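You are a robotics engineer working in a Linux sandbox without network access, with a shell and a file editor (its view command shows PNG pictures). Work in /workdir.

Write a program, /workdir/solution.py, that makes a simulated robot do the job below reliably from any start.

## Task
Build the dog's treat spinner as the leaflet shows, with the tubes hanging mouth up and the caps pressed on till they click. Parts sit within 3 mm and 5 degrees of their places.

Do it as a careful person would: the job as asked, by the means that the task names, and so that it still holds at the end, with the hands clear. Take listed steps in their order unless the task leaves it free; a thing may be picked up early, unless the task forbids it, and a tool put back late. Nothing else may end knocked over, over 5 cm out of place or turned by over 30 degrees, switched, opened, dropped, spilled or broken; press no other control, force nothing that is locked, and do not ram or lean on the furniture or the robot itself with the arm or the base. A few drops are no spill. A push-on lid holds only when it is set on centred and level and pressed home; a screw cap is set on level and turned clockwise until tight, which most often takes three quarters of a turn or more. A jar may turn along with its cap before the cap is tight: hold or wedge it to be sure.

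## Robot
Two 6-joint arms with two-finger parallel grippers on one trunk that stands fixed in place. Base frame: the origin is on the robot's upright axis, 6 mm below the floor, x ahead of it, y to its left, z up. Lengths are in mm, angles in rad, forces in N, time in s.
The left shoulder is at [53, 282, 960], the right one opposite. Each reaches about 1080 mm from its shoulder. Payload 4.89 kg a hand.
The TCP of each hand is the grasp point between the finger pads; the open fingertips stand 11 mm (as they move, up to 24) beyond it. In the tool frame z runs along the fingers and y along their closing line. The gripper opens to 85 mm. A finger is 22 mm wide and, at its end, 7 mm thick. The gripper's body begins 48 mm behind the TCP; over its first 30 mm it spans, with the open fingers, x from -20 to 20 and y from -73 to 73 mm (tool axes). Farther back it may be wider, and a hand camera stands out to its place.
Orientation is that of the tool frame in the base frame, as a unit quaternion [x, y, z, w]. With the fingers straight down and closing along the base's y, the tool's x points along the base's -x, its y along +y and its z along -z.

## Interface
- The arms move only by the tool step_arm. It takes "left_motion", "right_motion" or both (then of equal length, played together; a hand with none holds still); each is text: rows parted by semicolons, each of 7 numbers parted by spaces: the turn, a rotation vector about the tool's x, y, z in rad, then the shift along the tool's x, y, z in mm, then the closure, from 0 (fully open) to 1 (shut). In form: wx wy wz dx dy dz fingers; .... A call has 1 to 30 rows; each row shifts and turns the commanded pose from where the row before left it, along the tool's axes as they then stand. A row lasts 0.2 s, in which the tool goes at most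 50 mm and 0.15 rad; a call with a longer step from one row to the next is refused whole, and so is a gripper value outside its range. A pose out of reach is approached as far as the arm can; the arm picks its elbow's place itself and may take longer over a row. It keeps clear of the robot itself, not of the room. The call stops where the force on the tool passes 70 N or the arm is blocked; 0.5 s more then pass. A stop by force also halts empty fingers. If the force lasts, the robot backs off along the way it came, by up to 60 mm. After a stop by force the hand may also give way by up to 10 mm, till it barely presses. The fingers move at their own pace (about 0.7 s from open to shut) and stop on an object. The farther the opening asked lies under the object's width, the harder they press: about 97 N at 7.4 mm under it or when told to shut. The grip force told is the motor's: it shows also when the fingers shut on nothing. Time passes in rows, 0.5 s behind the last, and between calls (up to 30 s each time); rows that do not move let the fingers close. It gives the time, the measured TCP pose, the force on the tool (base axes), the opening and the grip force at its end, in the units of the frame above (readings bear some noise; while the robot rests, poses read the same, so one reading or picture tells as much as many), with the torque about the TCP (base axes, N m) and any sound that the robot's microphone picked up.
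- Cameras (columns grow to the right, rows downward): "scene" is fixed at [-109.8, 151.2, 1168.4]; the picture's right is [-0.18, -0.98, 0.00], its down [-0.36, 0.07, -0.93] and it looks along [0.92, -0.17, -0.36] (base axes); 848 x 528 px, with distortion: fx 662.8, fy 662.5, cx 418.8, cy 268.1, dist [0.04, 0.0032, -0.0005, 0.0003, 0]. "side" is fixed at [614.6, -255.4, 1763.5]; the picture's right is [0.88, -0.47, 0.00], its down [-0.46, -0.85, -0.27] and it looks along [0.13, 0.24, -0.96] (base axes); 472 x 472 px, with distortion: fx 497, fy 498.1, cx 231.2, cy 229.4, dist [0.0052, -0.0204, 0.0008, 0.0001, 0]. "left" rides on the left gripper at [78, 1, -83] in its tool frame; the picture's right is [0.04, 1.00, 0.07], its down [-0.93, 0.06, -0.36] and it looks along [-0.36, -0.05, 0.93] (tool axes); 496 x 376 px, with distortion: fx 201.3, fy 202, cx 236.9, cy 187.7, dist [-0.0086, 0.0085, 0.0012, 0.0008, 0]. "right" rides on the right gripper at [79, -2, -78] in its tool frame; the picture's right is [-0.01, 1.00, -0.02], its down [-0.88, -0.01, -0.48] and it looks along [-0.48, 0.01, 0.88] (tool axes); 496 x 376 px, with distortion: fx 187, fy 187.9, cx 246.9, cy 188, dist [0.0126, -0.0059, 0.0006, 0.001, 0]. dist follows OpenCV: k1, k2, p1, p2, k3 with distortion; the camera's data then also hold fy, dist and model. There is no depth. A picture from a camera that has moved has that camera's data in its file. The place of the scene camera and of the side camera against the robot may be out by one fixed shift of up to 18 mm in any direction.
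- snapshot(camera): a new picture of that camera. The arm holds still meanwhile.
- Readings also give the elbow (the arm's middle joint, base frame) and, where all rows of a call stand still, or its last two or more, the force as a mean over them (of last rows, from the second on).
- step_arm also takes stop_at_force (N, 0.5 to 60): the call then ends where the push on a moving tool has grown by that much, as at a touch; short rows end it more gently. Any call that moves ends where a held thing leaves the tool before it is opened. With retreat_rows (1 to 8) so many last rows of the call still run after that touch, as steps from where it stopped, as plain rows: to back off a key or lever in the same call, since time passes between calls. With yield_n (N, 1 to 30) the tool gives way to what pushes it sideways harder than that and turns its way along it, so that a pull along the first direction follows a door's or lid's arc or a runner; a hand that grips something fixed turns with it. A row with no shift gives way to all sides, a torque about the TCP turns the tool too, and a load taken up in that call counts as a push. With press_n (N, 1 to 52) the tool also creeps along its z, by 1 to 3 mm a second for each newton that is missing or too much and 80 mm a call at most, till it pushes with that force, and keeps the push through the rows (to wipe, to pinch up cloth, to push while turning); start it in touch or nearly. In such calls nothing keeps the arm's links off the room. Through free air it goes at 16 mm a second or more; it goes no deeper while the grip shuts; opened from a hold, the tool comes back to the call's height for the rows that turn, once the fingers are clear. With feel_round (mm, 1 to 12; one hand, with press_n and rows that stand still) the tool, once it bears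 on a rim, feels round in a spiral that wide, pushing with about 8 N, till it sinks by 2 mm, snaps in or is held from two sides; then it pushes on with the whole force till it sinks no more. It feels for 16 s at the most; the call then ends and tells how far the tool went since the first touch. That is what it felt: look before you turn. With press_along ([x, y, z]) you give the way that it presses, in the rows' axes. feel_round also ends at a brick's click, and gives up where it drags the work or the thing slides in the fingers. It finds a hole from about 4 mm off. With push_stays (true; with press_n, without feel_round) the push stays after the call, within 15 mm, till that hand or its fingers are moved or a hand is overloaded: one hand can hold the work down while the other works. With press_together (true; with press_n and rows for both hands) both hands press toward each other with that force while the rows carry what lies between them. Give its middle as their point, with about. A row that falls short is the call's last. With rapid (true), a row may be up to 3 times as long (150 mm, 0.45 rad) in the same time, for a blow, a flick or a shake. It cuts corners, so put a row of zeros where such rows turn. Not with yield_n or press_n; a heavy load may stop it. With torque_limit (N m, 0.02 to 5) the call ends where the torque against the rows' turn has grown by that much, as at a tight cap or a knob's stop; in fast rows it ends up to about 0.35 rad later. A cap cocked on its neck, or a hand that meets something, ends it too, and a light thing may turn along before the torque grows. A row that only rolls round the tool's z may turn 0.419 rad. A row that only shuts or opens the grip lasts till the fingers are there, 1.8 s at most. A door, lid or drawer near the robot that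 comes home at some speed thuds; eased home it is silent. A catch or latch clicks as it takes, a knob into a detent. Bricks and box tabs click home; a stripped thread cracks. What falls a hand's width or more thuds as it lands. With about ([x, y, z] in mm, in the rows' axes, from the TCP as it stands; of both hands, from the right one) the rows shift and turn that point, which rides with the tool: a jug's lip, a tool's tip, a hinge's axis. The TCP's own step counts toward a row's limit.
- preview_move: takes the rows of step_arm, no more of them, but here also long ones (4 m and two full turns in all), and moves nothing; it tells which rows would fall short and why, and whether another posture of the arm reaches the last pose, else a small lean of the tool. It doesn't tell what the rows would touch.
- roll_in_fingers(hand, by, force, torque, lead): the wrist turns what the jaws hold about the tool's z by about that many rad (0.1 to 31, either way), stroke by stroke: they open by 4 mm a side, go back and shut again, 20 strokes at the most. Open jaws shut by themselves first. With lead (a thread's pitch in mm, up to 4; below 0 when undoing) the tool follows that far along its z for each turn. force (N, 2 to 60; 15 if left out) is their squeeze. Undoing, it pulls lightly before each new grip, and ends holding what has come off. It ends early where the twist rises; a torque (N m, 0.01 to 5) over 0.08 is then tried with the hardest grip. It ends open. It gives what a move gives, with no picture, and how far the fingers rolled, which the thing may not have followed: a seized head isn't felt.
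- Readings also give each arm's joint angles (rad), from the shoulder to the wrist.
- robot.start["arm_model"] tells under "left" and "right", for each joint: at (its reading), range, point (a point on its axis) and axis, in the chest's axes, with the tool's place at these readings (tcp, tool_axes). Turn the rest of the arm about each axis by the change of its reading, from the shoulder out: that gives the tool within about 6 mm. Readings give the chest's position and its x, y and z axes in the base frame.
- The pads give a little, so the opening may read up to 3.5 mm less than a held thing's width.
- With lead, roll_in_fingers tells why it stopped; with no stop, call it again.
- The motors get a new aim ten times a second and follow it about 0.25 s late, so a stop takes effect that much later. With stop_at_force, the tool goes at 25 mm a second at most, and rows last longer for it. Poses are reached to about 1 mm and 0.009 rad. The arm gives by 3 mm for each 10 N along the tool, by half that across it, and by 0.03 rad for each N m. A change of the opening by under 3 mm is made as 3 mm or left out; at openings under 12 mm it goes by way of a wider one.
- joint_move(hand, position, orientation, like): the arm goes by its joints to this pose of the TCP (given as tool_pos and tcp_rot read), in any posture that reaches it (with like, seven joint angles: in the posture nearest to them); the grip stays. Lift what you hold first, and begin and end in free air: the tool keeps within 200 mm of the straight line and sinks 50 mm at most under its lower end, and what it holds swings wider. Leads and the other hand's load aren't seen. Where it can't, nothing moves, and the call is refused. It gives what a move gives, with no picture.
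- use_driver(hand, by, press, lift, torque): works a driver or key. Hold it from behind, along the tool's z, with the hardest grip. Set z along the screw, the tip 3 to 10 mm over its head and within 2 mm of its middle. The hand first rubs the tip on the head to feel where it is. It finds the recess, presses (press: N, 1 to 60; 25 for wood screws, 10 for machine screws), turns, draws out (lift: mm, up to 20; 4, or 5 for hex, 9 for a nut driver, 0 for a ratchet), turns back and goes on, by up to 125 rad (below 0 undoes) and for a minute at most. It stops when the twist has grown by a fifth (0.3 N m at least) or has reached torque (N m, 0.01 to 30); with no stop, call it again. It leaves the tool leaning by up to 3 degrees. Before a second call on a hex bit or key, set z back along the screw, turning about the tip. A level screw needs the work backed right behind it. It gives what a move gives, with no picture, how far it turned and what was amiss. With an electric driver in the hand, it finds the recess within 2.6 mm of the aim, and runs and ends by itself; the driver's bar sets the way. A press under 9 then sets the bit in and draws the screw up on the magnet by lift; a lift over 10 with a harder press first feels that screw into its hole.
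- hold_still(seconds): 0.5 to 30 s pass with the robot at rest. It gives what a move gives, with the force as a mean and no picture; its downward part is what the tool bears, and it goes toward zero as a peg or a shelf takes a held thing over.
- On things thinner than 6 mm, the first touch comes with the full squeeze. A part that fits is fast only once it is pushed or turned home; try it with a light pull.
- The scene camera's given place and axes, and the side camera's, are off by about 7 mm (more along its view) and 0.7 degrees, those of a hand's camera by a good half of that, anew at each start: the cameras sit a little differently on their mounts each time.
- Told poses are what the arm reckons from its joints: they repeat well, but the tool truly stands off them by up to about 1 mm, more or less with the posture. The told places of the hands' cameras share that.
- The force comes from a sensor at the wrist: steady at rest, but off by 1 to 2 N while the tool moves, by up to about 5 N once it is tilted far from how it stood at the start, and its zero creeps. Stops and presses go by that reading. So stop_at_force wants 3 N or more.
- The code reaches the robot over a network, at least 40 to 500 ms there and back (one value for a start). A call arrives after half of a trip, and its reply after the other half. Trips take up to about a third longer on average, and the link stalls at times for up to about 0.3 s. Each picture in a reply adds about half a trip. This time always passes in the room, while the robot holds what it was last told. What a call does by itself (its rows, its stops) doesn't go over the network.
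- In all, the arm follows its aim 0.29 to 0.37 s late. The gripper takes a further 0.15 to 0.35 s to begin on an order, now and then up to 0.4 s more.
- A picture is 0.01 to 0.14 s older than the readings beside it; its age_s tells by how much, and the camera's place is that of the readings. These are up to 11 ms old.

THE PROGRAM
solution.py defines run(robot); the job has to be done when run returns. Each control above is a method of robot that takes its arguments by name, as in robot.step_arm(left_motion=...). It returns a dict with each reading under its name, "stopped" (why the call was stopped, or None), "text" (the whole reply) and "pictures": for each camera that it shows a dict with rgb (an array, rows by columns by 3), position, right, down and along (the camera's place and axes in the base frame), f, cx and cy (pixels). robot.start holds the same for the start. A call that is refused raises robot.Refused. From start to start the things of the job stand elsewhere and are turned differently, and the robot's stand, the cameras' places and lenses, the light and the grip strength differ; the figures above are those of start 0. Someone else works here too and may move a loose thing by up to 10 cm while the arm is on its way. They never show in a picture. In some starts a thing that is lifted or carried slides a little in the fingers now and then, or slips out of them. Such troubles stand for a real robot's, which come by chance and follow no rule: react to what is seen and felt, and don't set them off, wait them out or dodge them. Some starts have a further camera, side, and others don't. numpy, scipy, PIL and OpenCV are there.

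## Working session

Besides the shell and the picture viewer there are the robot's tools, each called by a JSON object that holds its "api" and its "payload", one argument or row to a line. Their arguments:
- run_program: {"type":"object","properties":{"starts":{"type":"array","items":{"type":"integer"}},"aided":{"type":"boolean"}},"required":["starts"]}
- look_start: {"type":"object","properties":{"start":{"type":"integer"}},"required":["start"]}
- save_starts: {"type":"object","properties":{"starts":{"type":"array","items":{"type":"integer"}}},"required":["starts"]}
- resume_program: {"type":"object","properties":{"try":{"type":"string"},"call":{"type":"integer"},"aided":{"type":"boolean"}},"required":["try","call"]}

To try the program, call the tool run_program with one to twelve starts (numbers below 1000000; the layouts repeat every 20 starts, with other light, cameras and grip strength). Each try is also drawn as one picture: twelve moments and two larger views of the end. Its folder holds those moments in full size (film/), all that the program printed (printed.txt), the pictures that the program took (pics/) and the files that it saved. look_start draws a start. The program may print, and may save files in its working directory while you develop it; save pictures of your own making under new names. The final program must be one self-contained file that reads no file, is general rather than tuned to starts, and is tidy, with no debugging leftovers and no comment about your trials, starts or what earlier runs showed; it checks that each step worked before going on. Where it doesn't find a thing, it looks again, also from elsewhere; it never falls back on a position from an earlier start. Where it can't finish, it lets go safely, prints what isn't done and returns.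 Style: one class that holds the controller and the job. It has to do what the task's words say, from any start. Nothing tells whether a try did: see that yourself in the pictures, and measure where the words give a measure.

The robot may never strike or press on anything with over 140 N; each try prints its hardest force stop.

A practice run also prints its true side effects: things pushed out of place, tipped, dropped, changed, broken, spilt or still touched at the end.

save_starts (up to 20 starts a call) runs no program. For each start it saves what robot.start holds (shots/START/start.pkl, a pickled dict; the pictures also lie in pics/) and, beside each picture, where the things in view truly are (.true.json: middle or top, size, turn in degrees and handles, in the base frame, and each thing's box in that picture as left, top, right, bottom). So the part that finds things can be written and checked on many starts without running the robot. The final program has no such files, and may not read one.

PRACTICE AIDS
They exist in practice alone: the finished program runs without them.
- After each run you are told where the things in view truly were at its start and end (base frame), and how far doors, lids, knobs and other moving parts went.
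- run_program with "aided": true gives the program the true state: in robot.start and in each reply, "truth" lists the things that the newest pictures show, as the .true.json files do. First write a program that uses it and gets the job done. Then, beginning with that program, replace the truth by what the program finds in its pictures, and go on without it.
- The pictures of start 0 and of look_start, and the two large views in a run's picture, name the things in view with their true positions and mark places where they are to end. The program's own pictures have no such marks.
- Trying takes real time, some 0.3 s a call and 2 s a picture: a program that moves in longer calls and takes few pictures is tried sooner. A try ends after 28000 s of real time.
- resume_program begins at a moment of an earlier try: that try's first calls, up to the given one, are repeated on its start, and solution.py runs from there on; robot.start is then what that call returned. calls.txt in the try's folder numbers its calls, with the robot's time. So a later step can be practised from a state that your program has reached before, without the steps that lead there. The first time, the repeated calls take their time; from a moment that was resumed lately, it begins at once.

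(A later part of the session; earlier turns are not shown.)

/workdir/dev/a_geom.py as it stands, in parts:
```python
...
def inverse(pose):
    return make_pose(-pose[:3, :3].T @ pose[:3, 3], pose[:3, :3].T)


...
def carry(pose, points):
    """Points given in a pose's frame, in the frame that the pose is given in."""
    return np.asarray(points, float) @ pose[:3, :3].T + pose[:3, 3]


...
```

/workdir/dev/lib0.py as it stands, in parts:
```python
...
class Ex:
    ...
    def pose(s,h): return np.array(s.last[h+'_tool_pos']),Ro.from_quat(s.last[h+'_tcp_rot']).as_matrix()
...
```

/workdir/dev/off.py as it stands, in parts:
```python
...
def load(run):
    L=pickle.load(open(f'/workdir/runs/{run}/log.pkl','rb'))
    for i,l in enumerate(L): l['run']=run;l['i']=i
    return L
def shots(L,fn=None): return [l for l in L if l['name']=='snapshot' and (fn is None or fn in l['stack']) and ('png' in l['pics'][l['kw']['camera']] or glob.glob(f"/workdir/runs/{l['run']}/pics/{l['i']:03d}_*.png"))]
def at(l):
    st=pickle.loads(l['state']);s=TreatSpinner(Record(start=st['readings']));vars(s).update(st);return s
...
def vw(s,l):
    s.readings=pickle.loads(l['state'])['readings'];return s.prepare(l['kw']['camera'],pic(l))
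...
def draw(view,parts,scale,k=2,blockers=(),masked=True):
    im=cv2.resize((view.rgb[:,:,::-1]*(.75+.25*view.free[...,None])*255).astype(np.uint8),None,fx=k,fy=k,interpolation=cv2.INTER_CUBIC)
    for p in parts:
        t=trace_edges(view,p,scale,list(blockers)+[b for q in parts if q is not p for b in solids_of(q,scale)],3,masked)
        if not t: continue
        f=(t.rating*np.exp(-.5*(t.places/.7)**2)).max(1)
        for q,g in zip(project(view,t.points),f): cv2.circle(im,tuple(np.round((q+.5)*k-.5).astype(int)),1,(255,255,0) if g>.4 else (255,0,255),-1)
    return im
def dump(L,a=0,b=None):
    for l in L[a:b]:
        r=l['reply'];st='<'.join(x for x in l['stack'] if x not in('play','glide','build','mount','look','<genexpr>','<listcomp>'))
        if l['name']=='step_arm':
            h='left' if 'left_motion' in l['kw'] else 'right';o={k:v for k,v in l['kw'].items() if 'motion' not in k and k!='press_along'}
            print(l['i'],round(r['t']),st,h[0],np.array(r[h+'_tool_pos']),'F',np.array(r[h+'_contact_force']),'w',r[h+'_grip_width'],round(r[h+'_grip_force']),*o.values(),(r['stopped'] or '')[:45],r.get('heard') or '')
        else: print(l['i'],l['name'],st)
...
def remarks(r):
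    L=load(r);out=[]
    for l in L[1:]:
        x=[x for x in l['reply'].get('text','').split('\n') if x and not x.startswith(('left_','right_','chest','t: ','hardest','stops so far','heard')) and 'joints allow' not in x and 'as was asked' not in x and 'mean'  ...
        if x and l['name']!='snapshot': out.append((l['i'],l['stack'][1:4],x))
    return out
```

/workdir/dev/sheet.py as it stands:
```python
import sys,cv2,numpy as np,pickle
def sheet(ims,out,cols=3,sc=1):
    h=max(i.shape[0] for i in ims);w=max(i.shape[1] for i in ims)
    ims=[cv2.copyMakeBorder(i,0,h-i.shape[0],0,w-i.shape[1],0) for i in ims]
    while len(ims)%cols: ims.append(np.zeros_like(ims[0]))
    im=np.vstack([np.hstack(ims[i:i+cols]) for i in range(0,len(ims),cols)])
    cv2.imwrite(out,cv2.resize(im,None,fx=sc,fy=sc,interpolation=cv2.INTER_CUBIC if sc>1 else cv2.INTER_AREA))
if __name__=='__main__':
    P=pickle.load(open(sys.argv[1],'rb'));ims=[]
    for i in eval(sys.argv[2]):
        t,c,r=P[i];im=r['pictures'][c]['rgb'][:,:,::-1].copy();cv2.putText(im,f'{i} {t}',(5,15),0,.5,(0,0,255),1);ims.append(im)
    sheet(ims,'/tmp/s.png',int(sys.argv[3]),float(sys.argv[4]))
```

{"api": "run_program", "payload": {
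  "starts": [18,3,6,7,14,22],
  "aided": true
}}

```text
start 18: the program ran to its end; ended at 887 s after 397 calls; force stops 0; side effects: none; picture: runs/012_start18/film.png
truly, at the start (base frame, mm): spinner base middle [806.0, 3.0, 764.0], turned -83.0 degrees; forked post middle [639.0, 235.0, 756.0], turned 25.0 degrees; forked post middle [620.0, 333.0, 756.0], turned -28.0 degrees; forked post middle [818.0, 240.0, 756.0], turned 16.0 degrees; forked post middle [777.0, 342.0, 756.0], turned 4.0 degrees; treat tube middle [638.0, -259.0, 790.0], turned -146.0 degrees; treat tube middle [801.0, -327.0, 790.0], turned 0.0 degrees; treat tube middle [904.0, -260.0, 790.0], turned 105.0 degrees; keeper cap middle [628.0, 173.0, 756.0], turned -68.0 degrees; keeper cap middle [660.0, -30.0, 756.0], turned 77.0 degrees; keeper cap middle [626.0, -68.0, 756.0], turned 75.0 degrees; keeper cap middle [765.0, -223.0, 756.0], turned 88.0 degrees; paw balm tin middle [711.0, -419.0, 762.0], turned -143.0 degrees; leaflet middle [1003.0, 157.0, 880.0], turned -84.0 degrees; puppy chews box middle [739.0, -571.0, 764.0], turned -33.0 degrees; ear wipes box middle [913.0, -428.0, 783.0], turned -134.0 degrees
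truly, at the end (base frame, mm): spinner base middle [807.0, 3.0, 764.0], turned -82.0 degrees; forked post middle [812.0, -39.0, 818.0], turned 98.0 degrees; forked post middle [823.0, -121.0, 818.0], turned -83.0 degrees; forked post middle [801.0, 44.0, 818.0], turned -83.0 degrees; forked post middle [791.0, 127.0, 818.0], turned -83.0 degrees; treat tube middle [796.0, 86.0, 839.0], turned -82.0 degrees; treat tube middle [807.0, 3.0, 839.0], turned 97.0 degrees; treat tube middle [818.0, -79.0, 839.0], turned 97.0 degrees; keeper cap middle [823.0, -121.0, 876.0], turned -83.0 degrees; keeper cap middle [801.0, 44.0, 876.0], turned 97.0 degrees; keeper cap middle [791.0, 127.0, 876.0], turned 97.0 degrees; keeper cap middle [812.0, -39.0, 876.0], turned 98.0 degrees
Setback: a post slipped out of the fingers.
The spinner is built.
cpu 41 calls 398

start 3: the program ran to its end; ended at 1494 s after 616 calls; force stops 0; side effects: none; picture: runs/012_start3/film.png
truly, at the start (base frame, mm): spinner base middle [921.0, 80.0, 752.0], turned -97.0 degrees; forked post middle [781.0, 268.0, 745.0], turned -7.0 degrees; forked post middle [791.0, 362.0, 745.0], turned -29.0 degrees; forked post middle [922.0, 290.0, 745.0], turned -19.0 degrees; forked post middle [960.0, 374.0, 745.0], turned -15.0 degrees; treat tube middle [960.0, -187.0, 776.0], turned 53.0 degrees; treat tube middle [709.0, -274.0, 776.0], turned 80.0 degrees; treat tube middle [846.0, -211.0, 776.0], turned 151.0 degrees; keeper cap middle [780.0, 129.0, 745.0], turned -100.0 degrees; keeper cap middle [805.0, 201.0, 745.0], turned 117.0 degrees; keeper cap middle [789.0, -28.0, 745.0], turned -34.0 degrees; keeper cap middle [681.0, 123.0, 745.0], turned 21.0 degrees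; paw balm tin middle [786.0, -306.0, 751.0], turned -126.0 degrees; puppy chews box middle [714.0, -468.0, 753.0], turned -134.0 degrees; ear wipes box middle [872.0, -354.0, 749.0], turned -103.0 degrees
truly, at the end (base frame, mm): spinner base middle [921.0, 80.0, 752.0], turned -97.0 degrees; forked post middle [917.0, 41.0, 803.0], turned -97.0 degrees; forked post middle [908.0, -37.0, 803.0], turned -97.0 degrees; forked post middle [926.0, 119.0, 803.0], turned -97.0 degrees; forked post middle [935.0, 197.0, 803.0], turned -97.0 degrees; treat tube middle [930.0, 159.0, 822.0], turned -97.0 degrees; treat tube middle [921.0, 81.0, 822.0], turned 83.0 degrees; treat tube middle [1050.0, -320.0, 762.0], turned 84.0 degrees; keeper cap middle [780.0, 129.0, 745.0], turned -100.0 degrees; keeper cap middle [805.0, 201.0, 745.0], turned 117.0 degrees; keeper cap middle [789.0, -28.0, 745.0], turned -34.0 degrees; keeper cap middle [681.0, 123.0, 745.0], turned 21.0 degrees
truly, parts that move: kitchen scale tare button slides from 0 (shut) to 2 (open) mm: -0 at the start, -0 to -0 on the way, -0 at the end
Setback: a post slipped out of the fingers.
Setback: a tube slipped out of the fingers.
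Setback: no grip brings a tube to its place.
Setback: no grip brings a tube to its place.
Setback: no grip brings a tube to its place.
Setback: no grip brings a tube to its place.
Setback: no grip brings a tube to its place.
Setback: no grip brings a tube to its place.
Setback: no grip brings a tube to its place.
Setback: no grip brings a tube to its place.
Setback: no grip brings a tube to its place.
Setback: no grip brings a tube to its place.
Setback: no grip brings a tube to its place.
Setback: no grip brings a tube to its place.
Not done: tube 3, cap 1, cap 2, cap 3, cap 4
cpu 164 calls 617

start 6: the program ran to its end; ended at 676 s after 349 calls; force stops 0; side effects: none; picture: runs/012_start6/film.png
truly, at the start (base frame, mm): spinner base middle [755.0, -5.0, 747.0], turned -89.0 degrees; forked post middle [573.0, 180.0, 739.0], turned 30.0 degrees; forked post middle [579.0, 301.0, 739.0], turned -3.0 degrees; forked post middle [790.0, 211.0, 739.0], turned 6.0 degrees; forked post middle [744.0, 328.0, 739.0], turned 9.0 degrees; treat tube middle [620.0, -223.0, 771.0], turned -131.0 degrees; treat tube middle [587.0, -386.0, 771.0], turned -18.0 degrees; treat tube middle [699.0, -255.0, 771.0], turned -118.0 degrees; keeper cap middle [540.0, -31.0, 739.0], turned 43.0 degrees; keeper cap middle [593.0, -84.0, 739.0], turned 156.0 degrees; keeper cap middle [545.0, -251.0, 739.0], turned -154.0 degrees; keeper cap middle [576.0, -161.0, 739.0], turned -64.0 degrees; ear wipes box middle [754.0, -398.0, 768.0], turned -142.0 degrees; paw balm tin middle [637.0, -517.0, 745.0], turned -68.0 degrees; leaflet middle [953.0, -340.0, 863.0], turned 89.0 degrees; kitten pate tin middle [726.0, -591.0, 747.0], turned -66.0 degrees
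truly, at the end (base frame, mm): spinner base middle [755.0, -5.0, 747.0], turned -89.0 degrees; forked post middle [759.0, -124.0, 798.0], turned -89.0 degrees; forked post middle [756.0, -44.0, 798.0], turned -89.0 degrees; forked post middle [755.0, 35.0, 798.0], turned -88.0 degrees; forked post middle [753.0, 114.0, 798.0], turned -89.0 degrees; treat tube middle [753.0, 75.0, 818.0], turned -88.0 degrees; treat tube middle [755.0, -4.0, 818.0], turned -89.0 degrees; treat tube middle [757.0, -83.0, 818.0], turned -89.0 degrees; keeper cap middle [759.0, -124.0, 853.0], turned 91.0 degrees; keeper cap middle [755.0, 35.0, 853.0], turned 92.0 degrees; keeper cap middle [756.0, -44.0, 853.0], turned -88.0 degrees; keeper cap middle [753.0, 114.0, 853.0], turned -89.0 degrees; puppy chews box middle [550.0, -599.0, 747.0], turned -84.0 degrees; paw balm tin middle [637.0, -517.0, 745.0], turned -68.0 degrees
The spinner is built.
cpu 31 calls 350

start 7: the program ran to its end; ended at 842 s after 439 calls; force stops 0; side effects: none; picture: runs/012_start7/film.png
truly, at the start (base frame, mm): spinner base middle [880.0, -119.0, 759.0], turned -98.0 degrees; forked post middle [762.0, 130.0, 752.0], turned 3.0 degrees; forked post middle [729.0, 220.0, 752.0], turned 29.0 degrees; forked post middle [880.0, 84.0, 752.0], turned -4.0 degrees; forked post middle [877.0, 220.0, 752.0], turned -14.0 degrees; treat tube middle [900.0, -460.0, 783.0], turned -146.0 degrees; treat tube middle [773.0, -372.0, 783.0], turned 126.0 degrees; treat tube middle [882.0, -342.0, 783.0], turned 116.0 degrees; keeper cap middle [693.0, -257.0, 752.0], turned -75.0 degrees; keeper cap middle [753.0, -55.0, 752.0], turned -44.0 degrees; keeper cap middle [701.0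, 59.0, 752.0], turned 103.0 degrees; keeper cap middle [667.0, -341.0, 752.0], turned -34.0 degrees
truly, at the end (base frame, mm): spinner base middle [880.0, -119.0, 759.0], turned -98.0 degrees; forked post middle [863.0, -237.0, 810.0], turned 82.0 degrees; forked post middle [875.0, -158.0, 810.0], turned 82.0 degrees; forked post middle [898.0, -1.0, 810.0], turned -98.0 degrees; forked post middle [886.0, -80.0, 810.0], turned -98.0 degrees; treat tube middle [892.0, -41.0, 830.0], turned -98.0 degrees; treat tube middle [880.0, -120.0, 830.0], turned -98.0 degrees; treat tube middle [868.0, -198.0, 830.0], turned -99.0 degrees; keeper cap middle [886.0, -80.0, 866.0], turned 82.0 degrees; keeper cap middle [898.0, -1.0, 866.0], turned 82.0 degrees; keeper cap middle [863.0, -237.0, 866.0], turned 81.0 degrees; keeper cap middle [875.0, -158.0, 866.0], turned -98.0 degrees
Setback: a post slipped out of the fingers.
The spinner is built.
cpu 45 calls 440

start 14: the program ran to its end; ended at 1278 s after 620 calls; force stops 0; side effects: none; picture: runs/012_start14/film.png
truly, at the start (base frame, mm): spinner base middle [913.0, 32.0, 754.0], turned 94.0 degrees; forked post middle [752.0, 217.0, 746.0], turned -2.0 degrees; forked post middle [762.0, 361.0, 746.0], turned -2.0 degrees; forked post middle [896.0, 252.0, 746.0], turned 8.0 degrees; forked post middle [926.0, 347.0, 746.0], turned -15.0 degrees; treat tube middle [700.0, -292.0, 780.0], turned 147.0 degrees; treat tube middle [928.0, -282.0, 780.0], turned 66.0 degrees; treat tube middle [816.0, -182.0, 780.0], turned 167.0 degrees; keeper cap middle [690.0, -160.0, 746.0], turned -130.0 degrees; keeper cap middle [691.0, -1.0, 746.0], turned 171.0 degrees; keeper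 cap middle [745.0, -126.0, 746.0], turned 69.0 degrees; keeper cap middle [847.0, -271.0, 746.0], turned -116.0 degrees; paw balm tin middle [723.0, -407.0, 751.0], turned -115.0 degrees; puppy chews box middle [699.0, -543.0, 753.0], turned -120.0 degrees; ear wipes box middle [840.0, -451.0, 750.0], turned -100.0 degrees; kitten pate tin middle [836.0, -552.0, 753.0], turned -72.0 degrees
truly, at the end (base frame, mm): 
Setback: a cap slipped out of the fingers.
Setback: no grip brings a cap to its place.
Setback: no grip brings a cap to its place.
Setback: no grip brings a cap to its place.
Setback: no grip brings a cap to its place.
Setback: no grip brings a cap to its place.
Setback: no grip brings a cap to its place.
Setback: no grip brings a cap to its place.
Setback: no grip brings a cap to its place.
Setback: no grip brings a cap to its place.
Setback: no grip brings a cap to its place.
Setback: no grip brings a cap to its place.
Setback: no grip brings a cap to its place.
Setback: no grip brings a cap to its place.
Not done: cap 4
cpu 92 calls 621

start 22: the program ran to its end; ended at 1439 s after 722 calls; force stops 0; side effects: none; picture: runs/012_start22/film.png
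truly, at the start (base frame, mm): spinner base middle [778.0, -110.0, 754.0], turned -103.0 degrees; forked post middle [646.0, 118.0, 746.0], turned 11.0 degrees; forked post middle [640.0, 193.0, 746.0], turned 2.0 degrees; forked post middle [841.0, 129.0, 746.0], turned -15.0 degrees; forked post middle [855.0, 221.0, 746.0], turned 14.0 degrees; treat tube middle [570.0, -336.0, 780.0], turned -33.0 degrees; treat tube middle [690.0, -359.0, 780.0], turned -133.0 degrees; treat tube middle [765.0, -399.0, 780.0], turned -130.0 degrees; keeper cap middle [671.0, 295.0, 746.0], turned 126.0 degrees; keeper cap middle [591.0, -259.0, 746.0], turned 29.0 degrees; keeper cap middle [641.0, -169.0, 746.0], turned -2.0 degrees; keeper cap middle [580.0, -24.0, 746.0], turned 70.0 degrees; paw balm tin middle [577.0, -482.0, 751.0], turned -76.0 degrees; ear wipes box middle [778.0, -473.0, 749.0], turned -65.0 degrees; puppy chews box middle [624.0, -627.0, 753.0], turned -48.0 degrees; leaflet middle [970.0, -428.0, 869.0], turned 84.0 degrees
truly, at the end (base frame, mm): spinner base middle [775.0, -110.0, 754.0], turned -103.0 degrees; forked post middle [748.0, -234.0, 808.0], turned -102.0 degrees; forked post middle [766.0, -151.0, 808.0], turned -102.0 degrees; forked post middle [785.0, -69.0, 808.0], turned -103.0 degrees; forked post middle [803.0, 14.0, 808.0], turned -103.0 degrees; treat tube middle [794.0, -26.0, 829.0], turned 78.0 degrees; treat tube middle [775.0, -111.0, 829.0], turned -103.0 degrees; treat tube middle [757.0, -193.0, 829.0], turned -103.0 degrees; keeper cap middle [671.0, 295.0, 746.0], turned 126.0 degrees; keeper cap middle [591.0, -259.0, 746.0], turned 29.0 degrees; keeper cap middle [803.0, 14.0, 869.0], turned 78.0 degrees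; keeper cap middle [580.0, -24.0, 746.0], turned 70.0 degrees; paw balm tin middle [577.0, -482.0, 751.0], turned -76.0 degrees; puppy chews box middle [624.0, -627.0, 753.0], turned -48.0 degrees
truly, parts that move: shelter carton left bottom flap turns from 90 (shut) to 0 (open) degrees: 0 at the start, 0 to 0 on the way, 0 at the end
Setback: a cap did not click.
Setback: a cap did not click.
Setback: a cap did not click.
Setback: a cap did not click.
Setback: a cap did not click.
Setback: a cap did not click.
Setback: a cap did not click.
Setback: a cap did not click.
Setback: a cap did not click.
Setback: a cap did not click.
Setback: a cap did not click.
Setback: a cap did not click.
Setback: a cap did not click.
Setback: a cap did not click.
Not done: cap 1, cap 2, cap 3, cap 4
cpu 94 calls 723
```

```bash
cd /workdir/dev; cat >> off.py <<'EOF'
def slips(r):
    L=load(r)
    for l in L[1:]:
        rep=l['reply']
        if l['name']=='step_arm' and rep['stopped'] and 'touch' not in rep['stopped'] and 'push' not in rep['stopped']:
            s=at(l);h='left' if 'left_motion' in l['kw'] else 'right'
            g=[m for m in L[:l['i']] if 'move_fingers' in m['stack']][-1]
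            print(r,l['i'],l['stack'][1:4],s.held and s.held.part.kind,'t since grip',round(rep['t']-g['reply']['t'],1),'grip F',g['reply'][h+'_grip_force'],'h',round(rep[h+'_tool_pos'][2]-s.table),'uv',carry(inverse(s.leaflet),rep[h+'_tool_pos'])[:2].round(),'from',np.subtract(rep[h+'_tool_pos'],g['reply'][h+'_tool_pos']).round(),rep['stopped'][:60])
EOF
python3 -c "
from off import *
for r in sorted(glob.glob('/workdir/runs/01[0-2]*')):
    r=r.split('/')[-1];slips(r)
    if r>'012':
      for x in remarks(r): print('   ',str(x)[:200])
"; grep -n -B8 -A6 -m2 "SETBACK" ../runs/012_start22/notes.txt | cut -c1-200
```

```text
010_start6 52 ['rise', 'pick', 'mount'] post t since grip 1.9 grip F 92.2 h 108 uv [-107. -360.] from [-1. -0. 79.] stopped in row 6 (left hand): the held thing left the tool; 
010_start6 80 ['rise', 'pick', 'mount'] post t since grip 1.6 grip F 92.6 h 78 uv [ -96. -333.] from [ 0.  0. 51.] stopped in row 5 (left hand): the held thing left the tool; 
010_start6 116 ['glide', 'lower', 'insert'] post t since grip 22.2 grip F 93.0 h 122 uv [ 196. -203.] from [ 124. -295.   94.] stopped in row 22 (left hand): the force on the tool changed
010_start6 151 ['glide', 'lower', 'insert'] post t since grip 22.2 grip F 93.0 h 126 uv [ 115. -205.] from [ 109. -147.   98.] stopped in row 22 (left hand): the force on the tool changed
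010_start6 167 ['glide', 'lower', 'lay_down'] post t since grip 13.2 grip F 92.4 h 25 uv [  10. -332.] from [-198. -134.   -0.] stopped in row 6 (left hand): the force on the tool changed 
010_start6 186 ['glide', 'lower', 'insert'] post t since grip 21.6 grip F 92.7 h 121 uv [  38. -208.] from [109. -31.  94.] stopped in row 22 (left hand): the force on the tool changed
010_start6 222 ['travel', 'line_up', 'insert'] post t since grip 6.7 grip F 92.5 h 288 uv [ -83. -243.] from [  87. -123.  262.] stopped in row 19 (left hand): the held thing left the tool;
011_start0 60 ['glide', 'lower', 'insert'] post t since grip 21.8 grip F 96.6 h 118 uv [ 182. -221.] from [290. -97.  91.] stopped in row 22 (left hand): the force on the tool changed
011_start0 80 ['glide', 'lower', 'insert'] post t since grip 21.2 grip F 96.7 h 105 uv [ 106. -219.] from [ 228. -140.   77.] stopped in row 22 (left hand): the force on the tool changed
011_start0 232 ['glide', 'lower', 'insert'] cap t since grip 14.9 grip F 96.5 h 142 uv [ -26. -215.] from [ -7. 296. 110.] stopped in row 12 (left hand): the force on the tool changed
011_start0 239 ['glide', 'press', 'mount'] None t since grip 8.7 grip F 71.9 h 151 uv [ -26. -216.] from [ -0.  -1. -27.] stopped in row 26 (left hand): the force on the tool changed
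011_start0 258 ['glide', 'lower', 'insert'] cap t since grip 12.4 grip F 97.1 h 142 uv [  47. -218.] from [192.  62. 110.] stopped in row 12 (left hand): the force on the tool changed
011_start0 265 ['glide', 'press', 'mount'] None t since grip 9.0 grip F 77.3 h 151 uv [  49. -218.] from [  1.  -1. -26.] stopped in row 26 (left hand): the force on the tool changed
011_start0 284 ['glide', 'lower', 'insert'] cap t since grip 11.0 grip F 97.0 h 148 uv [ 123. -219.] from [122.  75. 116.] stopped in row 8 (left hand): the force on the tool changed 
011_start0 285 ['insert', 'mount', 'build'] cap t since grip 14.3 grip F 97.0 h 142 uv [ 123. -219.] from [122.  75. 110.] stopped in row 6 (left hand): it sank and bears again, or is
011_start0 286 ['glide', 'lower', 'insert'] cap t since grip 16.0 grip F 97.0 h 142 uv [ 123. -219.] from [122.  74. 110.] stopped in row 4 (left hand): the force on the tool changed 
011_start1 100 ['glide', 'lower', 'insert'] post t since grip 19.1 grip F 36.1 h 96 uv [  56. -335.] from [-119. -272.   69.] stopped in row 8 (left hand): the force on the tool changed 
011_start1 101 ['insert', 'mount', 'build'] post t since grip 23.1 grip F 36.1 h 78 uv [  55. -336.] from [-120. -271.   50.] stopped in row 6 (left hand): it sank and bears again, or is
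011_start1 122 ['glide', 'lower', 'insert'] post t since grip 20.1 grip F 36.0 h 97 uv [  64. -415.] from [-194. -148.   68.] stopped in row 8 (left hand): the force on the tool changed 
011_start1 123 ['insert', 'mount', 'build'] post t since grip 23.6 grip F 36.0 h 79 uv [  64. -414.] from [-194. -148.   50.] stopped in row 6 (left hand): it sank and bears again, or is
011_start1 124 ['glide', 'lower', 'insert'] post t since grip 25.1 grip F 36.0 h 79 uv [  64. -414.] from [-194. -148.   50.] stopped in row 2 (left hand): the force on the tool changed 
011_start1 206 ['glide', 'lower', 'insert'] cap t since grip 14.4 grip F 36.4 h 145 uv [  38. -161.] from [188. 294. 114.] stopped in row 12 (left hand): the force on the tool changed
011_start1 232 ['glide', 'lower', 'insert'] cap t since grip 14.4 grip F 35.7 h 145 uv [  46. -238.] from [178. 207. 113.] stopped in row 12 (left hand): the force on the tool changed
011_start1 259 ['glide', 'lower', 'insert'] cap t since grip 13.5 grip F 36.1 h 153 uv [  54. -315.] from [-91. 258. 120.] stopped in row 8 (right hand): the force on the tool changed
011_start1 260 ['insert', 'mount', 'build'] cap t since grip 24.5 grip F 36.1 h 147 uv [  52. -313.] from [-90. 260. 114.] stopped in row 6 (right hand): it sank and bears again, or i
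011_start1 261 ['glide', 'lower', 'insert'] cap t since grip 26.1 grip F 36.1 h 147 uv [  52. -313.] from [-90. 260. 114.] stopped in row 3 (right hand): the force on the tool changed
011_start1 288 ['glide', 'lower', 'insert'] cap t since grip 13.8 grip F 35.9 h 146 uv [  62. -394.] from [  42. -128.  114.] stopped in row 12 (left hand): the force on the tool changed
011_start1 295 ['glide', 'press', 'mount'] None t since grip 9.2 grip F 23.2 h 154 uv [  63. -392.] from [  2.  -1. -26.] stopped in row 26 (left hand): the force on the tool changed
011_start18 85 ['glide', 'lower', 'insert'] post t since grip 24.5 grip F 20.2 h 124 uv [ 243. -214.] from [ 153. -412.   98.] stopped in row 22 (left hand): the force on the tool changed
011_start18 105 ['glide', 'lower', 'insert'] post t since grip 22.3 grip F 19.6 h 144 uv [ 159. -215.] from [ 121. -278.  118.] stopped in row 8 (left hand): the force on the tool changed 
011_start18 193 ['rise', 'recover', 'build'] None t since grip 1.6 grip F 0.1 h 45 uv [-199. -172.] from [-1. -0. 15.] stopped in row 4 (left hand): the arm was blocked (forearm o
011_start18 197 ['travel', 'travel_to_best', 'face'] None t since grip 4.4 grip F 0.1 h 48 uv [-199. -174.] from [-2. -1.  3.] stopped in row 2 (left hand): the arm was blocked (forearm o
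011_start18 269 ['rise', 'recover', 'build'] None t since grip 2.3 grip F 0.0 h 51 uv [-187. -170.] from [  1. -12.  21.] stopped in row 4 (left hand): the arm was blocked; the comma
011_start3 58 ['glide', 'lower', 'lay_down'] post t since grip 21.7 grip F 35.0 h 28 uv [ 138. -372.] from [ -63. -274.    0.] stopped in row 8 (left hand): the force on the tool changed 
011_start3 145 ['glide', 'lower', 'insert'] post t since grip 24.4 grip F 34.6 h 133 uv [ 146. -212.] from [ 127. -256.  105.] stopped in row 8 (left hand): the force on the tool changed 
011_start3 147 ['glide', 'lower', 'insert'] post t since grip 45.2 grip F 34.6 h 115 uv [ 146. -211.] from [ 128. -256.   87.] stopped in row 3 (left hand): the force on the tool changed 
011_start3 246 ['rise', 'pick', 'mount'] tube t since grip 4.0 grip F 34.9 h 216 uv [ 332. -396.] from [  0.   0. 145.] stopped in row 11 (left hand): the held thing left the tool;
012_start14 80 ['glide', 'lower', 'insert'] post t since grip 20.1 grip F 39.2 h 128 uv [ 143. -206.] from [ 126. -208.   99.] stopped in row 8 (left hand): the force on the tool changed 
012_start14 82 ['glide', 'lower', 'insert'] post t since grip 40.4 grip F 39.2 h 109 uv [ 148. -207.] from [ 124. -212.   80.] stopped in row 3 (left hand): the force on the tool changed 
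012_start14 98 ['glide', 'lower', 'lay_down'] post t since grip 14.8 grip F 38.7 h 26 uv [  26. -378.] from [-168. -115.    0.] stopped in row 7 (left hand): the force on the tool changed 
012_start14 234 ['glide', 'lower', 'insert'] cap t since grip 15.5 grip F 38.9 h 149 uv [ -11. -230.] from [220. 164. 123.] stopped in row 12 (left hand): the force on the tool changed
012_start14 263 ['glide', 'lower', 'insert'] cap t since grip 12.9 grip F 38.9 h 156 uv [  74. -218.] from [215. 233. 130.] stopped in row 7 (left hand): the force on the tool changed 
012_start14 264 ['insert', 'mount', 'work'] cap t since grip 19.5 grip F 38.9 h 148 uv [  73. -219.] from [214. 235. 122.] stopped in row 6 (left hand): it sank and bears again, or is
012_start14 265 ['glide', 'lower', 'insert'] cap t since grip 21.3 grip F 38.9 h 148 uv [  73. -219.] from [214. 235. 122.] stopped in row 3 (left hand): the force on the tool changed 
012_start14 285 ['glide', 'lower', 'insert'] cap t since grip 12.6 grip F 38.9 h 157 uv [ 153. -204.] from [167. 113. 130.] stopped in row 7 (left hand): the force on the tool changed 
012_start14 287 ['glide', 'lower', 'insert'] cap t since grip 31.6 grip F 38.9 h 158 uv [ 154. -203.] from [168. 112. 130.] stopped in row 4 (left hand): the force on the tool changed 
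012_start14 309 ['glide', 'lower', 'insert'] cap t since grip 63.2 grip F 38.9 h 150 uv [ 152. -204.] from [167. 114. 123.] stopped in row 12 (left hand): the force on the tool changed
012_start14 331 ['rise', 'pick', 'mount'] cap t since grip 2.6 grip F 38.8 h 173 uv [ 418. -244.] from [  0.   1. 145.] stopped in row 8 (right hand): the held thing left the tool;
    (264, ['insert', 'mount', 'work'], ['stopped in row 6 (left hand): it sank and bears again, or is held from two sides; the commanded pose is now the measured one'])
    (331, ['rise', 'pick', 'mount'], ['stopped in row 8 (right hand): the held thing left the tool; the commanded pose is now the measured one'])
012_start18 60 ['glide', 'lower', 'insert'] post t since grip 21.9 grip F 19.6 h 124 uv [ 244. -213.] from [ 166. -419.   98.] stopped in row 11 (left hand): the force on the tool changed
012_start18 62 ['glide', 'lower', 'insert'] post t since grip 41.3 grip F 19.6 h 121 uv [ 248. -214.] from [ 165. -423.   95.] stopped in row 5 (left hand): the force on the tool changed 
012_start18 83 ['rise', 'pick', 'mount'] post t since grip 3.6 grip F 19.8 h 172 uv [-125. -322.] from [ -0.   0. 146.] stopped in row 9 (left hand): the held thing left the tool; 
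012_start18 122 ['glide', 'lower', 'insert'] post t since grip 25.4 grip F 20.2 h 111 uv [ 162. -214.] from [  70. -241.   86.] stopped in row 22 (left hand): the force on the tool changed
012_start18 157 ['glide', 'lower', 'insert'] post t since grip 26.3 grip F 19.6 h 111 uv [  77. -216.] from [138. -24.  84.] stopped in row 22 (left hand): the force on the tool changed
012_start18 192 ['glide', 'lower', 'insert'] post t since grip 24.8 grip F 20.2 h 113 uv [  -6. -219.] from [107.  57.  86.] stopped in row 22 (left hand): the force on the tool changed
012_start18 213 ['glide', 'lower', 'insert'] tube t since grip 24.6 grip F 19.6 h 125 uv [  57. -217.] from [161. 343.  49.] stopped in row 27 (right hand): the force on the tool change
012_start18 246 ['glide', 'lower', 'insert'] tube t since grip 50.6 grip F 19.2 h 125 uv [ 138. -214.] from [  8. 328.  50.] stopped in row 27 (right hand): the force on the tool change
012_start18 266 ['glide', 'lower', 'insert'] tube t since grip 20.7 grip F 19.7 h 126 uv [ 217. -213.] from [-87. 181.  49.] stopped in row 27 (right hand): the force on the tool change
012_start18 316 ['glide', 'lower', 'insert'] cap t since grip 15.3 grip F 19.0 h 147 uv [  94. -216.] from [141.  74. 121.] stopped in row 12 (left hand): the force on the tool changed
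012_start18 346 ['glide', 'lower', 'insert'] cap t since grip 15.4 grip F 19.6 h 146 uv [ 178. -213.] from [ 48. 184. 121.] stopped in row 12 (right hand): the force on the tool change
012_start18 375 ['glide', 'lower', 'insert'] cap t since grip 16.0 grip F 20.2 h 146 uv [ 260. -211.] from [ 197. -293.  121.] stopped in row 12 (right hand): the force on the tool change
    (83, ['rise', 'pick', 'mount'], ['stopped in row 9 (left hand): the held thing left the tool; the commanded pose is now the measured one'])
012_start22 60 ['glide', 'lower', 'insert'] post t since grip 22.3 grip F 39.2 h 114 uv [ 237. -238.] from [  69. -340.   87.] stopped in row 22 (left hand): the force on the tool changed
012_start22 80 ['glide', 'lower', 'insert'] post t since grip 19.7 grip F 40.1 h 132 uv [ 155. -227.] from [  93. -330.  106.] stopped in row 8 (left hand): the force on the tool changed 
012_start22 81 ['insert', 'mount', 'work'] post t since grip 29.4 grip F 40.1 h 113 uv [ 156. -231.] from [  89. -331.   87.] stopped in row 6 (left hand): it sank and bears again, or is
012_start22 117 ['glide', 'lower', 'insert'] post t since grip 19.7 grip F 39.7 h 132 uv [  72. -217.] from [ 123. -151.  106.] stopped in row 8 (left hand): the force on the tool changed 
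012_start22 118 ['insert', 'mount', 'work'] post t since grip 27.5 grip F 39.7 h 113 uv [  72. -221.] from [ 119. -151.   87.] stopped in row 6 (left hand): it sank and bears again, or is
012_start22 154 ['glide', 'lower', 'insert'] post t since grip 19.5 grip F 40.0 h 135 uv [ -12. -208.] from [140. -68. 109.] stopped in row 8 (left hand): the force on the tool changed 
012_start22 155 ['insert', 'mount', 'work'] post t since grip 23.7 grip F 40.0 h 115 uv [ -12. -209.] from [139. -68.  89.] stopped in row 6 (left hand): it sank and bears again, or is
012_start22 177 ['glide', 'lower', 'insert'] tube t since grip 21.6 grip F 39.3 h 132 uv [  44. -218.] from [225. 308.  54.] stopped in row 26 (right hand): the force on the tool change
012_start22 210 ['glide', 'lower', 'insert'] tube t since grip 41.2 grip F 40.1 h 128 uv [ 131. -228.] from [ 86. 248.  50.] stopped in row 27 (right hand): the force on the tool change
012_start22 264 ['glide', 'lower', 'insert'] cap t since grip 14.5 grip F 39.8 h 148 uv [   4. -211.] from [162. 183. 123.] stopped in row 12 (left hand): the force on the tool changed
012_start22 682 ['glide', 'press', 'work'] None t since grip 15.3 grip F 32.1 h 168 uv [   6. -216.] from [ 398. -458. -170.] stopped in row 26 (left hand): the force on the tool changed
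    (81, ['insert', 'mount', 'work'], ['stopped in row 6 (left hand): it sank and bears again, or is held from two sides; the commanded pose is now the measured one'])
    (118, ['insert', 'mount', 'work'], ['stopped in row 6 (left hand): it sank and bears again, or is held from two sides; the commanded pose is now the measured one'])
    (155, ['insert', 'mount', 'work'], ['stopped in row 6 (left hand): it sank and bears again, or is held from two sides; the commanded pose is now the measured one'])
012_start3 80 ['glide', 'lower', 'insert'] post t since grip 25.6 grip F 34.9 h 103 uv [ 145. -211.] from [ 102. -204.   75.] stopped in row 22 (left hand): the force on the tool changed
012_start3 115 ['glide', 'lower', 'insert'] post t since grip 24.7 grip F 35.1 h 109 uv [  67. -204.] from [ 153. -186.   82.] stopped in row 21 (left hand): the force on the tool changed
012_start3 143 ['travel', 'line_up', 'insert'] post t since grip 5.9 grip F 34.9 h 239 uv [ -88. -323.] from [ 37. -29. 212.] stopped in row 9 (left hand): the held thing left the tool; 
012_start3 182 ['glide', 'lower', 'insert'] post t since grip 22.3 grip F 34.8 h 97 uv [ -10. -197.] from [144. -57.  70.] stopped in row 9 (left hand): the force on the tool changed 
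012_start3 183 ['insert', 'mount', 'work'] post t since grip 25.8 grip F 34.8 h 79 uv [ -11. -196.] from [144. -57.  51.] stopped in row 6 (left hand): it sank and bears again, or is
012_start3 255 ['travel', 'line_up', 'insert'] tube t since grip 4.7 grip F 34.4 h 219 uv [ 412. -283.] from [ -1.   0. 148.] stopped in row 1 (right hand): the held thing left the tool;
    (143, ['travel', 'line_up', 'insert'], ['stopped in row 9 (left hand): the held thing left the tool; the commanded pose is now the measured one'])
    (183, ['insert', 'mount', 'work'], ['stopped in row 6 (left hand): it sank and bears again, or is held from two sides; the commanded pose is now the measured one'])
    (255, ['travel', 'line_up', 'insert'], ['stopped in row 1 (right hand): the held thing left the tool; the commanded pose is now the measured one'])
012_start6 60 ['glide', 'lower', 'insert'] post t since grip 21.5 grip F 92.1 h 111 uv [ 195. -203.] from [ 149. -306.   84.] stopped in row 22 (left hand): the force on the tool changed
012_start6 80 ['glide', 'lower', 'insert'] post t since grip 22.1 grip F 93.0 h 108 uv [ 117. -206.] from [ 136. -326.   80.] stopped in row 22 (left hand): the force on the tool changed
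012_start6 150 ['glide', 'lower', 'insert'] post t since grip 21.9 grip F 93.2 h 108 uv [ -44. -211.] from [121.  -8.  80.] stopped in row 22 (left hand): the force on the tool changed
012_start6 171 ['glide', 'lower', 'insert'] tube t since grip 20.4 grip F 93.1 h 119 uv [  17. -208.] from [134. 297.  47.] stopped in row 27 (right hand): the force on the tool change
012_start6 191 ['glide', 'lower', 'insert'] tube t since grip 19.3 grip F 92.8 h 120 uv [  91. -205.] from [171. 384.  47.] stopped in row 27 (right hand): the force on the tool change
012_start6 211 ['glide', 'lower', 'insert'] tube t since grip 18.8 grip F 92.3 h 121 uv [ 177. -203.] from [ 60. 170.  46.] stopped in row 27 (right hand): the force on the tool change
012_start6 232 ['glide', 'lower', 'insert'] cap t since grip 12.8 grip F 93.6 h 139 uv [ -24. -210.] from [178. 276. 115.] stopped in row 12 (left hand): the force on the tool changed
012_start6 261 ['glide', 'lower', 'insert'] cap t since grip 11.7 grip F 92.2 h 147 uv [  57. -206.] from [162. 118. 122.] stopped in row 7 (left hand): the force on the tool changed 
012_start6 262 ['insert', 'mount', 'work'] cap t since grip 22.2 grip F 92.2 h 140 uv [  54. -207.] from [162. 121. 116.] stopped in row 6 (left hand): it sank and bears again, or is
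012_start6 263 ['glide', 'lower', 'insert'] cap t since grip 23.8 grip F 92.2 h 140 uv [  54. -207.] from [162. 121. 116.] stopped in row 4 (left hand): the force on the tool changed 
012_start6 295 ['glide', 'lower', 'insert'] cap t since grip 13.4 grip F 92.4 h 140 uv [ 135. -203.] from [213. 206. 116.] stopped in row 12 (right hand): the force on the tool change
012_start6 326 ['glide', 'lower', 'insert'] cap t since grip 11.4 grip F 92.6 h 148 uv [ 212. -200.] from [220. -92. 122.] stopped in row 7 (right hand): the force on the tool changed
012_start6 327 ['insert', 'mount', 'work'] cap t since grip 21.9 grip F 92.6 h 141 uv [ 214. -202.] from [218. -93. 116.] stopped in row 6 (right hand): it sank and bears again, or i
012_start6 328 ['glide', 'lower', 'insert'] cap t since grip 23.4 grip F 92.6 h 141 uv [ 214. -202.] from [218. -93. 116.] stopped in row 4 (right hand): the force on the tool changed
    (262, ['insert', 'mount', 'work'], ['stopped in row 6 (left hand): it sank and bears again, or is held from two sides; the commanded pose is now the measured one'])
    (327, ['insert', 'mount', 'work'], ['stopped in row 6 (right hand): it sank and bears again, or is held from two sides; the commanded pose is now the measured one'])
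012_start7 76 ['glide', 'lower', 'insert'] post t since grip 19.6 grip F 86.2 h 109 uv [ 267. -232.] from [ 152. -138.   82.] stopped in row 22 (right hand): the force on the tool change
012_start7 141 ['glide', 'lower', 'insert'] post t since grip 60.2 grip F 86.5 h 141 uv [ 193. -222.] from [ 159. -292.  113.] stopped in row 7 (right hand): the force on the tool changed
012_start7 142 ['insert', 'mount', 'work'] post t since grip 72.8 grip F 86.5 h 121 uv [ 188. -221.] from [ 160. -287.   93.] stopped in row 6 (right hand): it sank and bears again, or i
012_start7 171 ['rise', 'pick', 'mount'] post t since grip 1.9 grip F 86.6 h 108 uv [-149. -354.] from [ 0.  0. 80.] stopped in row 6 (left hand): the held thing left the tool; 
012_start7 246 ['glide', 'lower', 'insert'] post t since grip 18.9 grip F 86.4 h 126 uv [  -6. -190.] from [ 170. -169.   99.] stopped in row 9 (left hand): the force on the tool changed 
012_start7 247 ['insert', 'mount', 'work'] post t since grip 23.2 grip F 86.4 h 108 uv [  -6. -190.] from [ 169. -170.   80.] stopped in row 6 (left hand): it sank and bears again, or is
012_start7 289 ['glide', 'lower', 'insert'] tube t since grip 18.5 grip F 87.0 h 142 uv [ 137. -212.] from [109. 246.  68.] stopped in row 11 (right hand): the force on the tool change
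012_start7 290 ['insert', 'mount', 'work'] tube t since grip 25.6 grip F 87.0 h 120 uv [ 137. -214.] from [107. 246.  47.] stopped in row 6 (right hand): it sank and bears again, or i
012_start7 291 ['glide', 'lower', 'insert'] tube t since grip 27.3 grip F 87.0 h 120 uv [ 137. -214.] from [107. 246.  47.] stopped in row 3 (right hand): the force on the tool changed
012_start7 311 ['glide', 'lower', 'insert'] tube t since grip 21.4 grip F 86.5 h 121 uv [ 213. -224.] from [-13. 140.  47.] stopped in row 27 (right hand): the force on the tool change
012_start7 331 ['glide', 'lower', 'insert'] cap t since grip 15.4 grip F 86.8 h 141 uv [  21. -195.] from [148.  44. 116.] stopped in row 12 (right hand): the force on the tool change
012_start7 360 ['glide', 'lower', 'insert'] cap t since grip 16.3 grip F 86.7 h 142 uv [ 101. -207.] from [194. 162. 116.] stopped in row 12 (right hand): the force on the tool change
012_start7 389 ['glide', 'lower', 'insert'] cap t since grip 12.5 grip F 86.7 h 140 uv [ 173. -218.] from [207. 182. 116.] stopped in row 12 (right hand): the force on the tool change
012_start7 418 ['glide', 'lower', 'insert'] cap t since grip 13.0 grip F 86.5 h 140 uv [ 250. -231.] from [ 162. -295.  116.] stopped in row 12 (right hand): the force on the tool change
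    (142, ['insert', 'mount', 'work'], ['stopped in row 6 (right hand): it sank and bears again, or is held from two sides; the commanded pose is now the measured one'])
    (171, ['rise', 'pick', 'mount'], ['stopped in row 6 (left hand): the held thing left the tool; the commanded pose is now the measured one'])
    (247, ['insert', 'mount', 'work'], ['stopped in row 6 (left hand): it sank and bears again, or is held from two sides; the commanded pose is now the measured one'])
    (290, ['insert', 'mount', 'work'], ['stopped in row 6 (right hand): it sank and bears again, or is held from two sides; the commanded pose is now the measured one'])
90-262    held [[-0.1, -0.0, 0.0], [-0.1, -0.1, -0.0]] [-0.1 -0.1 -0. ] 0.74 0.79
91-262    base [0.3 0.5] 0.1 0.54 180
92-264    insert ('cap', 0) False [0.3 0.  1.4] [-0.7  0.2  1.1] False
93-267    seated ('cap', 0) [ 0.2 -0.3  0.5] 1.4 0.74 57
94-270    base [ 0.4 -0. ] 0.0 0.5 324
95-272    base [-0.1 -0.1] 0.0 0.48 340
96-274    press 30 False None [1.  0.6 2.2]
97-276    press 56 False None [1.  0.2 1.7]
98:278 SETBACK a cap did not click 561.1
99-292    BASE [-0.4 -0.4] 0.3 0.6 1487
100-300    BASE [-0.1 -0.1] 0.2 0.56 2313
101-300    seated ('post', 3) [ 0.2  0.3 -0.4] 0.3 0.71 235
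102-300    seated ('post', 2) [ 0.1  0.2 -0.1] 0.1 0.71 209
103-300    seated ('post', 1) [-0.1  0.4 -0.2] 0.6 0.58 180
104-300    seated ('post', 0) [0.3 0.1 0. ] 0.3 0.86 23
105-300    seated ('tube', 0) [-1.4 -0.3  1. ] 0.7 0.65 337
106-300    seated ('tube', 1) [ 0.7 -0.3  1. ] 0.4 0.81 429
107-300    seated ('tube', 2) [ 0.5 -0.3  0.9] 0.8 0.64 425
108-300    seated ('cap', 0) [-0.2 -0.2  1.3] 1.6 0.59 220
109-303    base [-0.6  0.1] 0.1 0.51 353
110-305    base [ 0.1 -0.1] 0.1 0.52 352
111-307    press 30 False None [ 0.4 -0.5  1.2]
112-309    press 56 False None [0.6 0.6 0.9]
113:311 SETBACK a cap did not click 622.7
114-326    BASE [0.9 0. ] 0.1 0.59 970
115-334    BASE [-0.2 -0.3] 0.0 0.58 2272
116-334    seated ('post', 3) [ 0.1  0.2 -0.5] 0.2 0.71 237
117-334    seated ('post', 2) [ 0.1  0.2 -0.2] 0.1 0.69 210
118-334    seated ('post', 1) [-0.2  0.5 -0.2] 0.5 0.6 180
119-334    seated ('post', 0) [0.1 0.1 0. ] 0.5 0.87 20
```

```bash
cd /workdir/dev && sed -i "s/rep\['stopped'\] and 'touch' not in rep\['stopped'\] and 'push' not in rep\['stopped'\]/rep['stopped'] and not any(w in rep['stopped'] for w in ('force on the tool changed','it sank'))/; s/and 'first touch' not in x\]/and 'first touch' not in x and 'it sank' not in x and 'left the tool' not in x]/" off.py && python3 -c "
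from off import *
L=load('012_start22');dump(L,272,279);print(L[276]['reply']['text'][:100]);print([x for x in L[276]['reply']['text'].split('\n') if not x.startswith(('right','chest'))])
dump(L,680,686)
ims=[]
for r in ('012_start3','012_start14'):
    L=load(r);S=shots(L,'look_over_table');l=L[-3];s=at(l)
    for p in s.loose:
        if p.kind!='cap' or r[-1]=='4': print(r,p.kind,p.pose[:3,3],carry(inverse(s.leaflet),p.pose[:3,3]),(inverse(s.leaflet)@p.pose)[:3,:3].T.round(2).tolist())
    for l in [S[-2]]+shots(L,'search')[-2:]:
        q=at(l);v=vw(q,l);ims.append(draw(v,s.loose,s.scale,1))
sheet(ims,'/tmp/s.png',3,1)
"
```

```text
272 snapshot press<work
273 545 lower<press<work l [803.2   6.  914.3] F [-0.1 -0.4 -0.6] w 0.0 32 5.0  
274 551 press<work l [803.9   7.2 904.4] F [-3.9 -0.2 29.1] w 0.0 30 30  
275 553 press<work l [803.1   6.4 904.2] F [-0.6  0.1 15.6] w 0.0 30  
276 558 press<work l [803.9   6.8 903.9] F [-3.2  1.1 58.1] w 0.0 30 56  
277 560 press<work l [803.9   6.8 904. ] F [-0.1  0.1 43.2] w 0.0 30  
278 561 rise<press<work l [802.2   7.4 912.7] F [-0.3 -0.6 -1.2] w 0.0 32  
t: 558.4
left_tool_pos: [803.9, 6.8, 903.9]
left_tcp_rot: [-0.703, 0.706, -0.067, -0.057]
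left_conta
['t: 558.4', 'left_tool_pos: [803.9, 6.8, 903.9]', 'left_tcp_rot: [-0.703, 0.706, -0.067, -0.057]', 'left_contact_force: [-3.2, 1.1, 58.1]', 'left_ft_torque: [0.35, 0.11, 0.04]', 'left_grip_width: 0.0', 'left_grip_force: 29.8', 'left_joint angles: [0.3, 0.913, 0.0, 0.876, 1.854, 1.405, 1.873]', 'left_elbow: [379.0, 314.0, 1220.0]', "left joints allow a turn about the tool's z of: [4.887, -1.047]"]
680 snapshot press<work
681 1354 lower<press<work l [796.7  11.5 914.1] F [ 1.  -1.4 -1.5] w 0.0 32 5.0  
682 1360 press<work l [797.6  11.5 904.8] F [-1.2 -1.6  1.8] w 0.0 32 30 stopped in row 26 (left hand): the force on t 
683 1362 press<work l [795.4  11.9 910.7] F [ 0.1 -2.  -1.2] w 0.0 32  
684 1368 press<work l [797.2  11.9 904.1] F [-6.6 -0.2 41.6] w 0.0 30 56  
685 1370 press<work l [797.3  11.9 904. ] F [-7.3  0.1 45.2] w 0.0 30 56  
```

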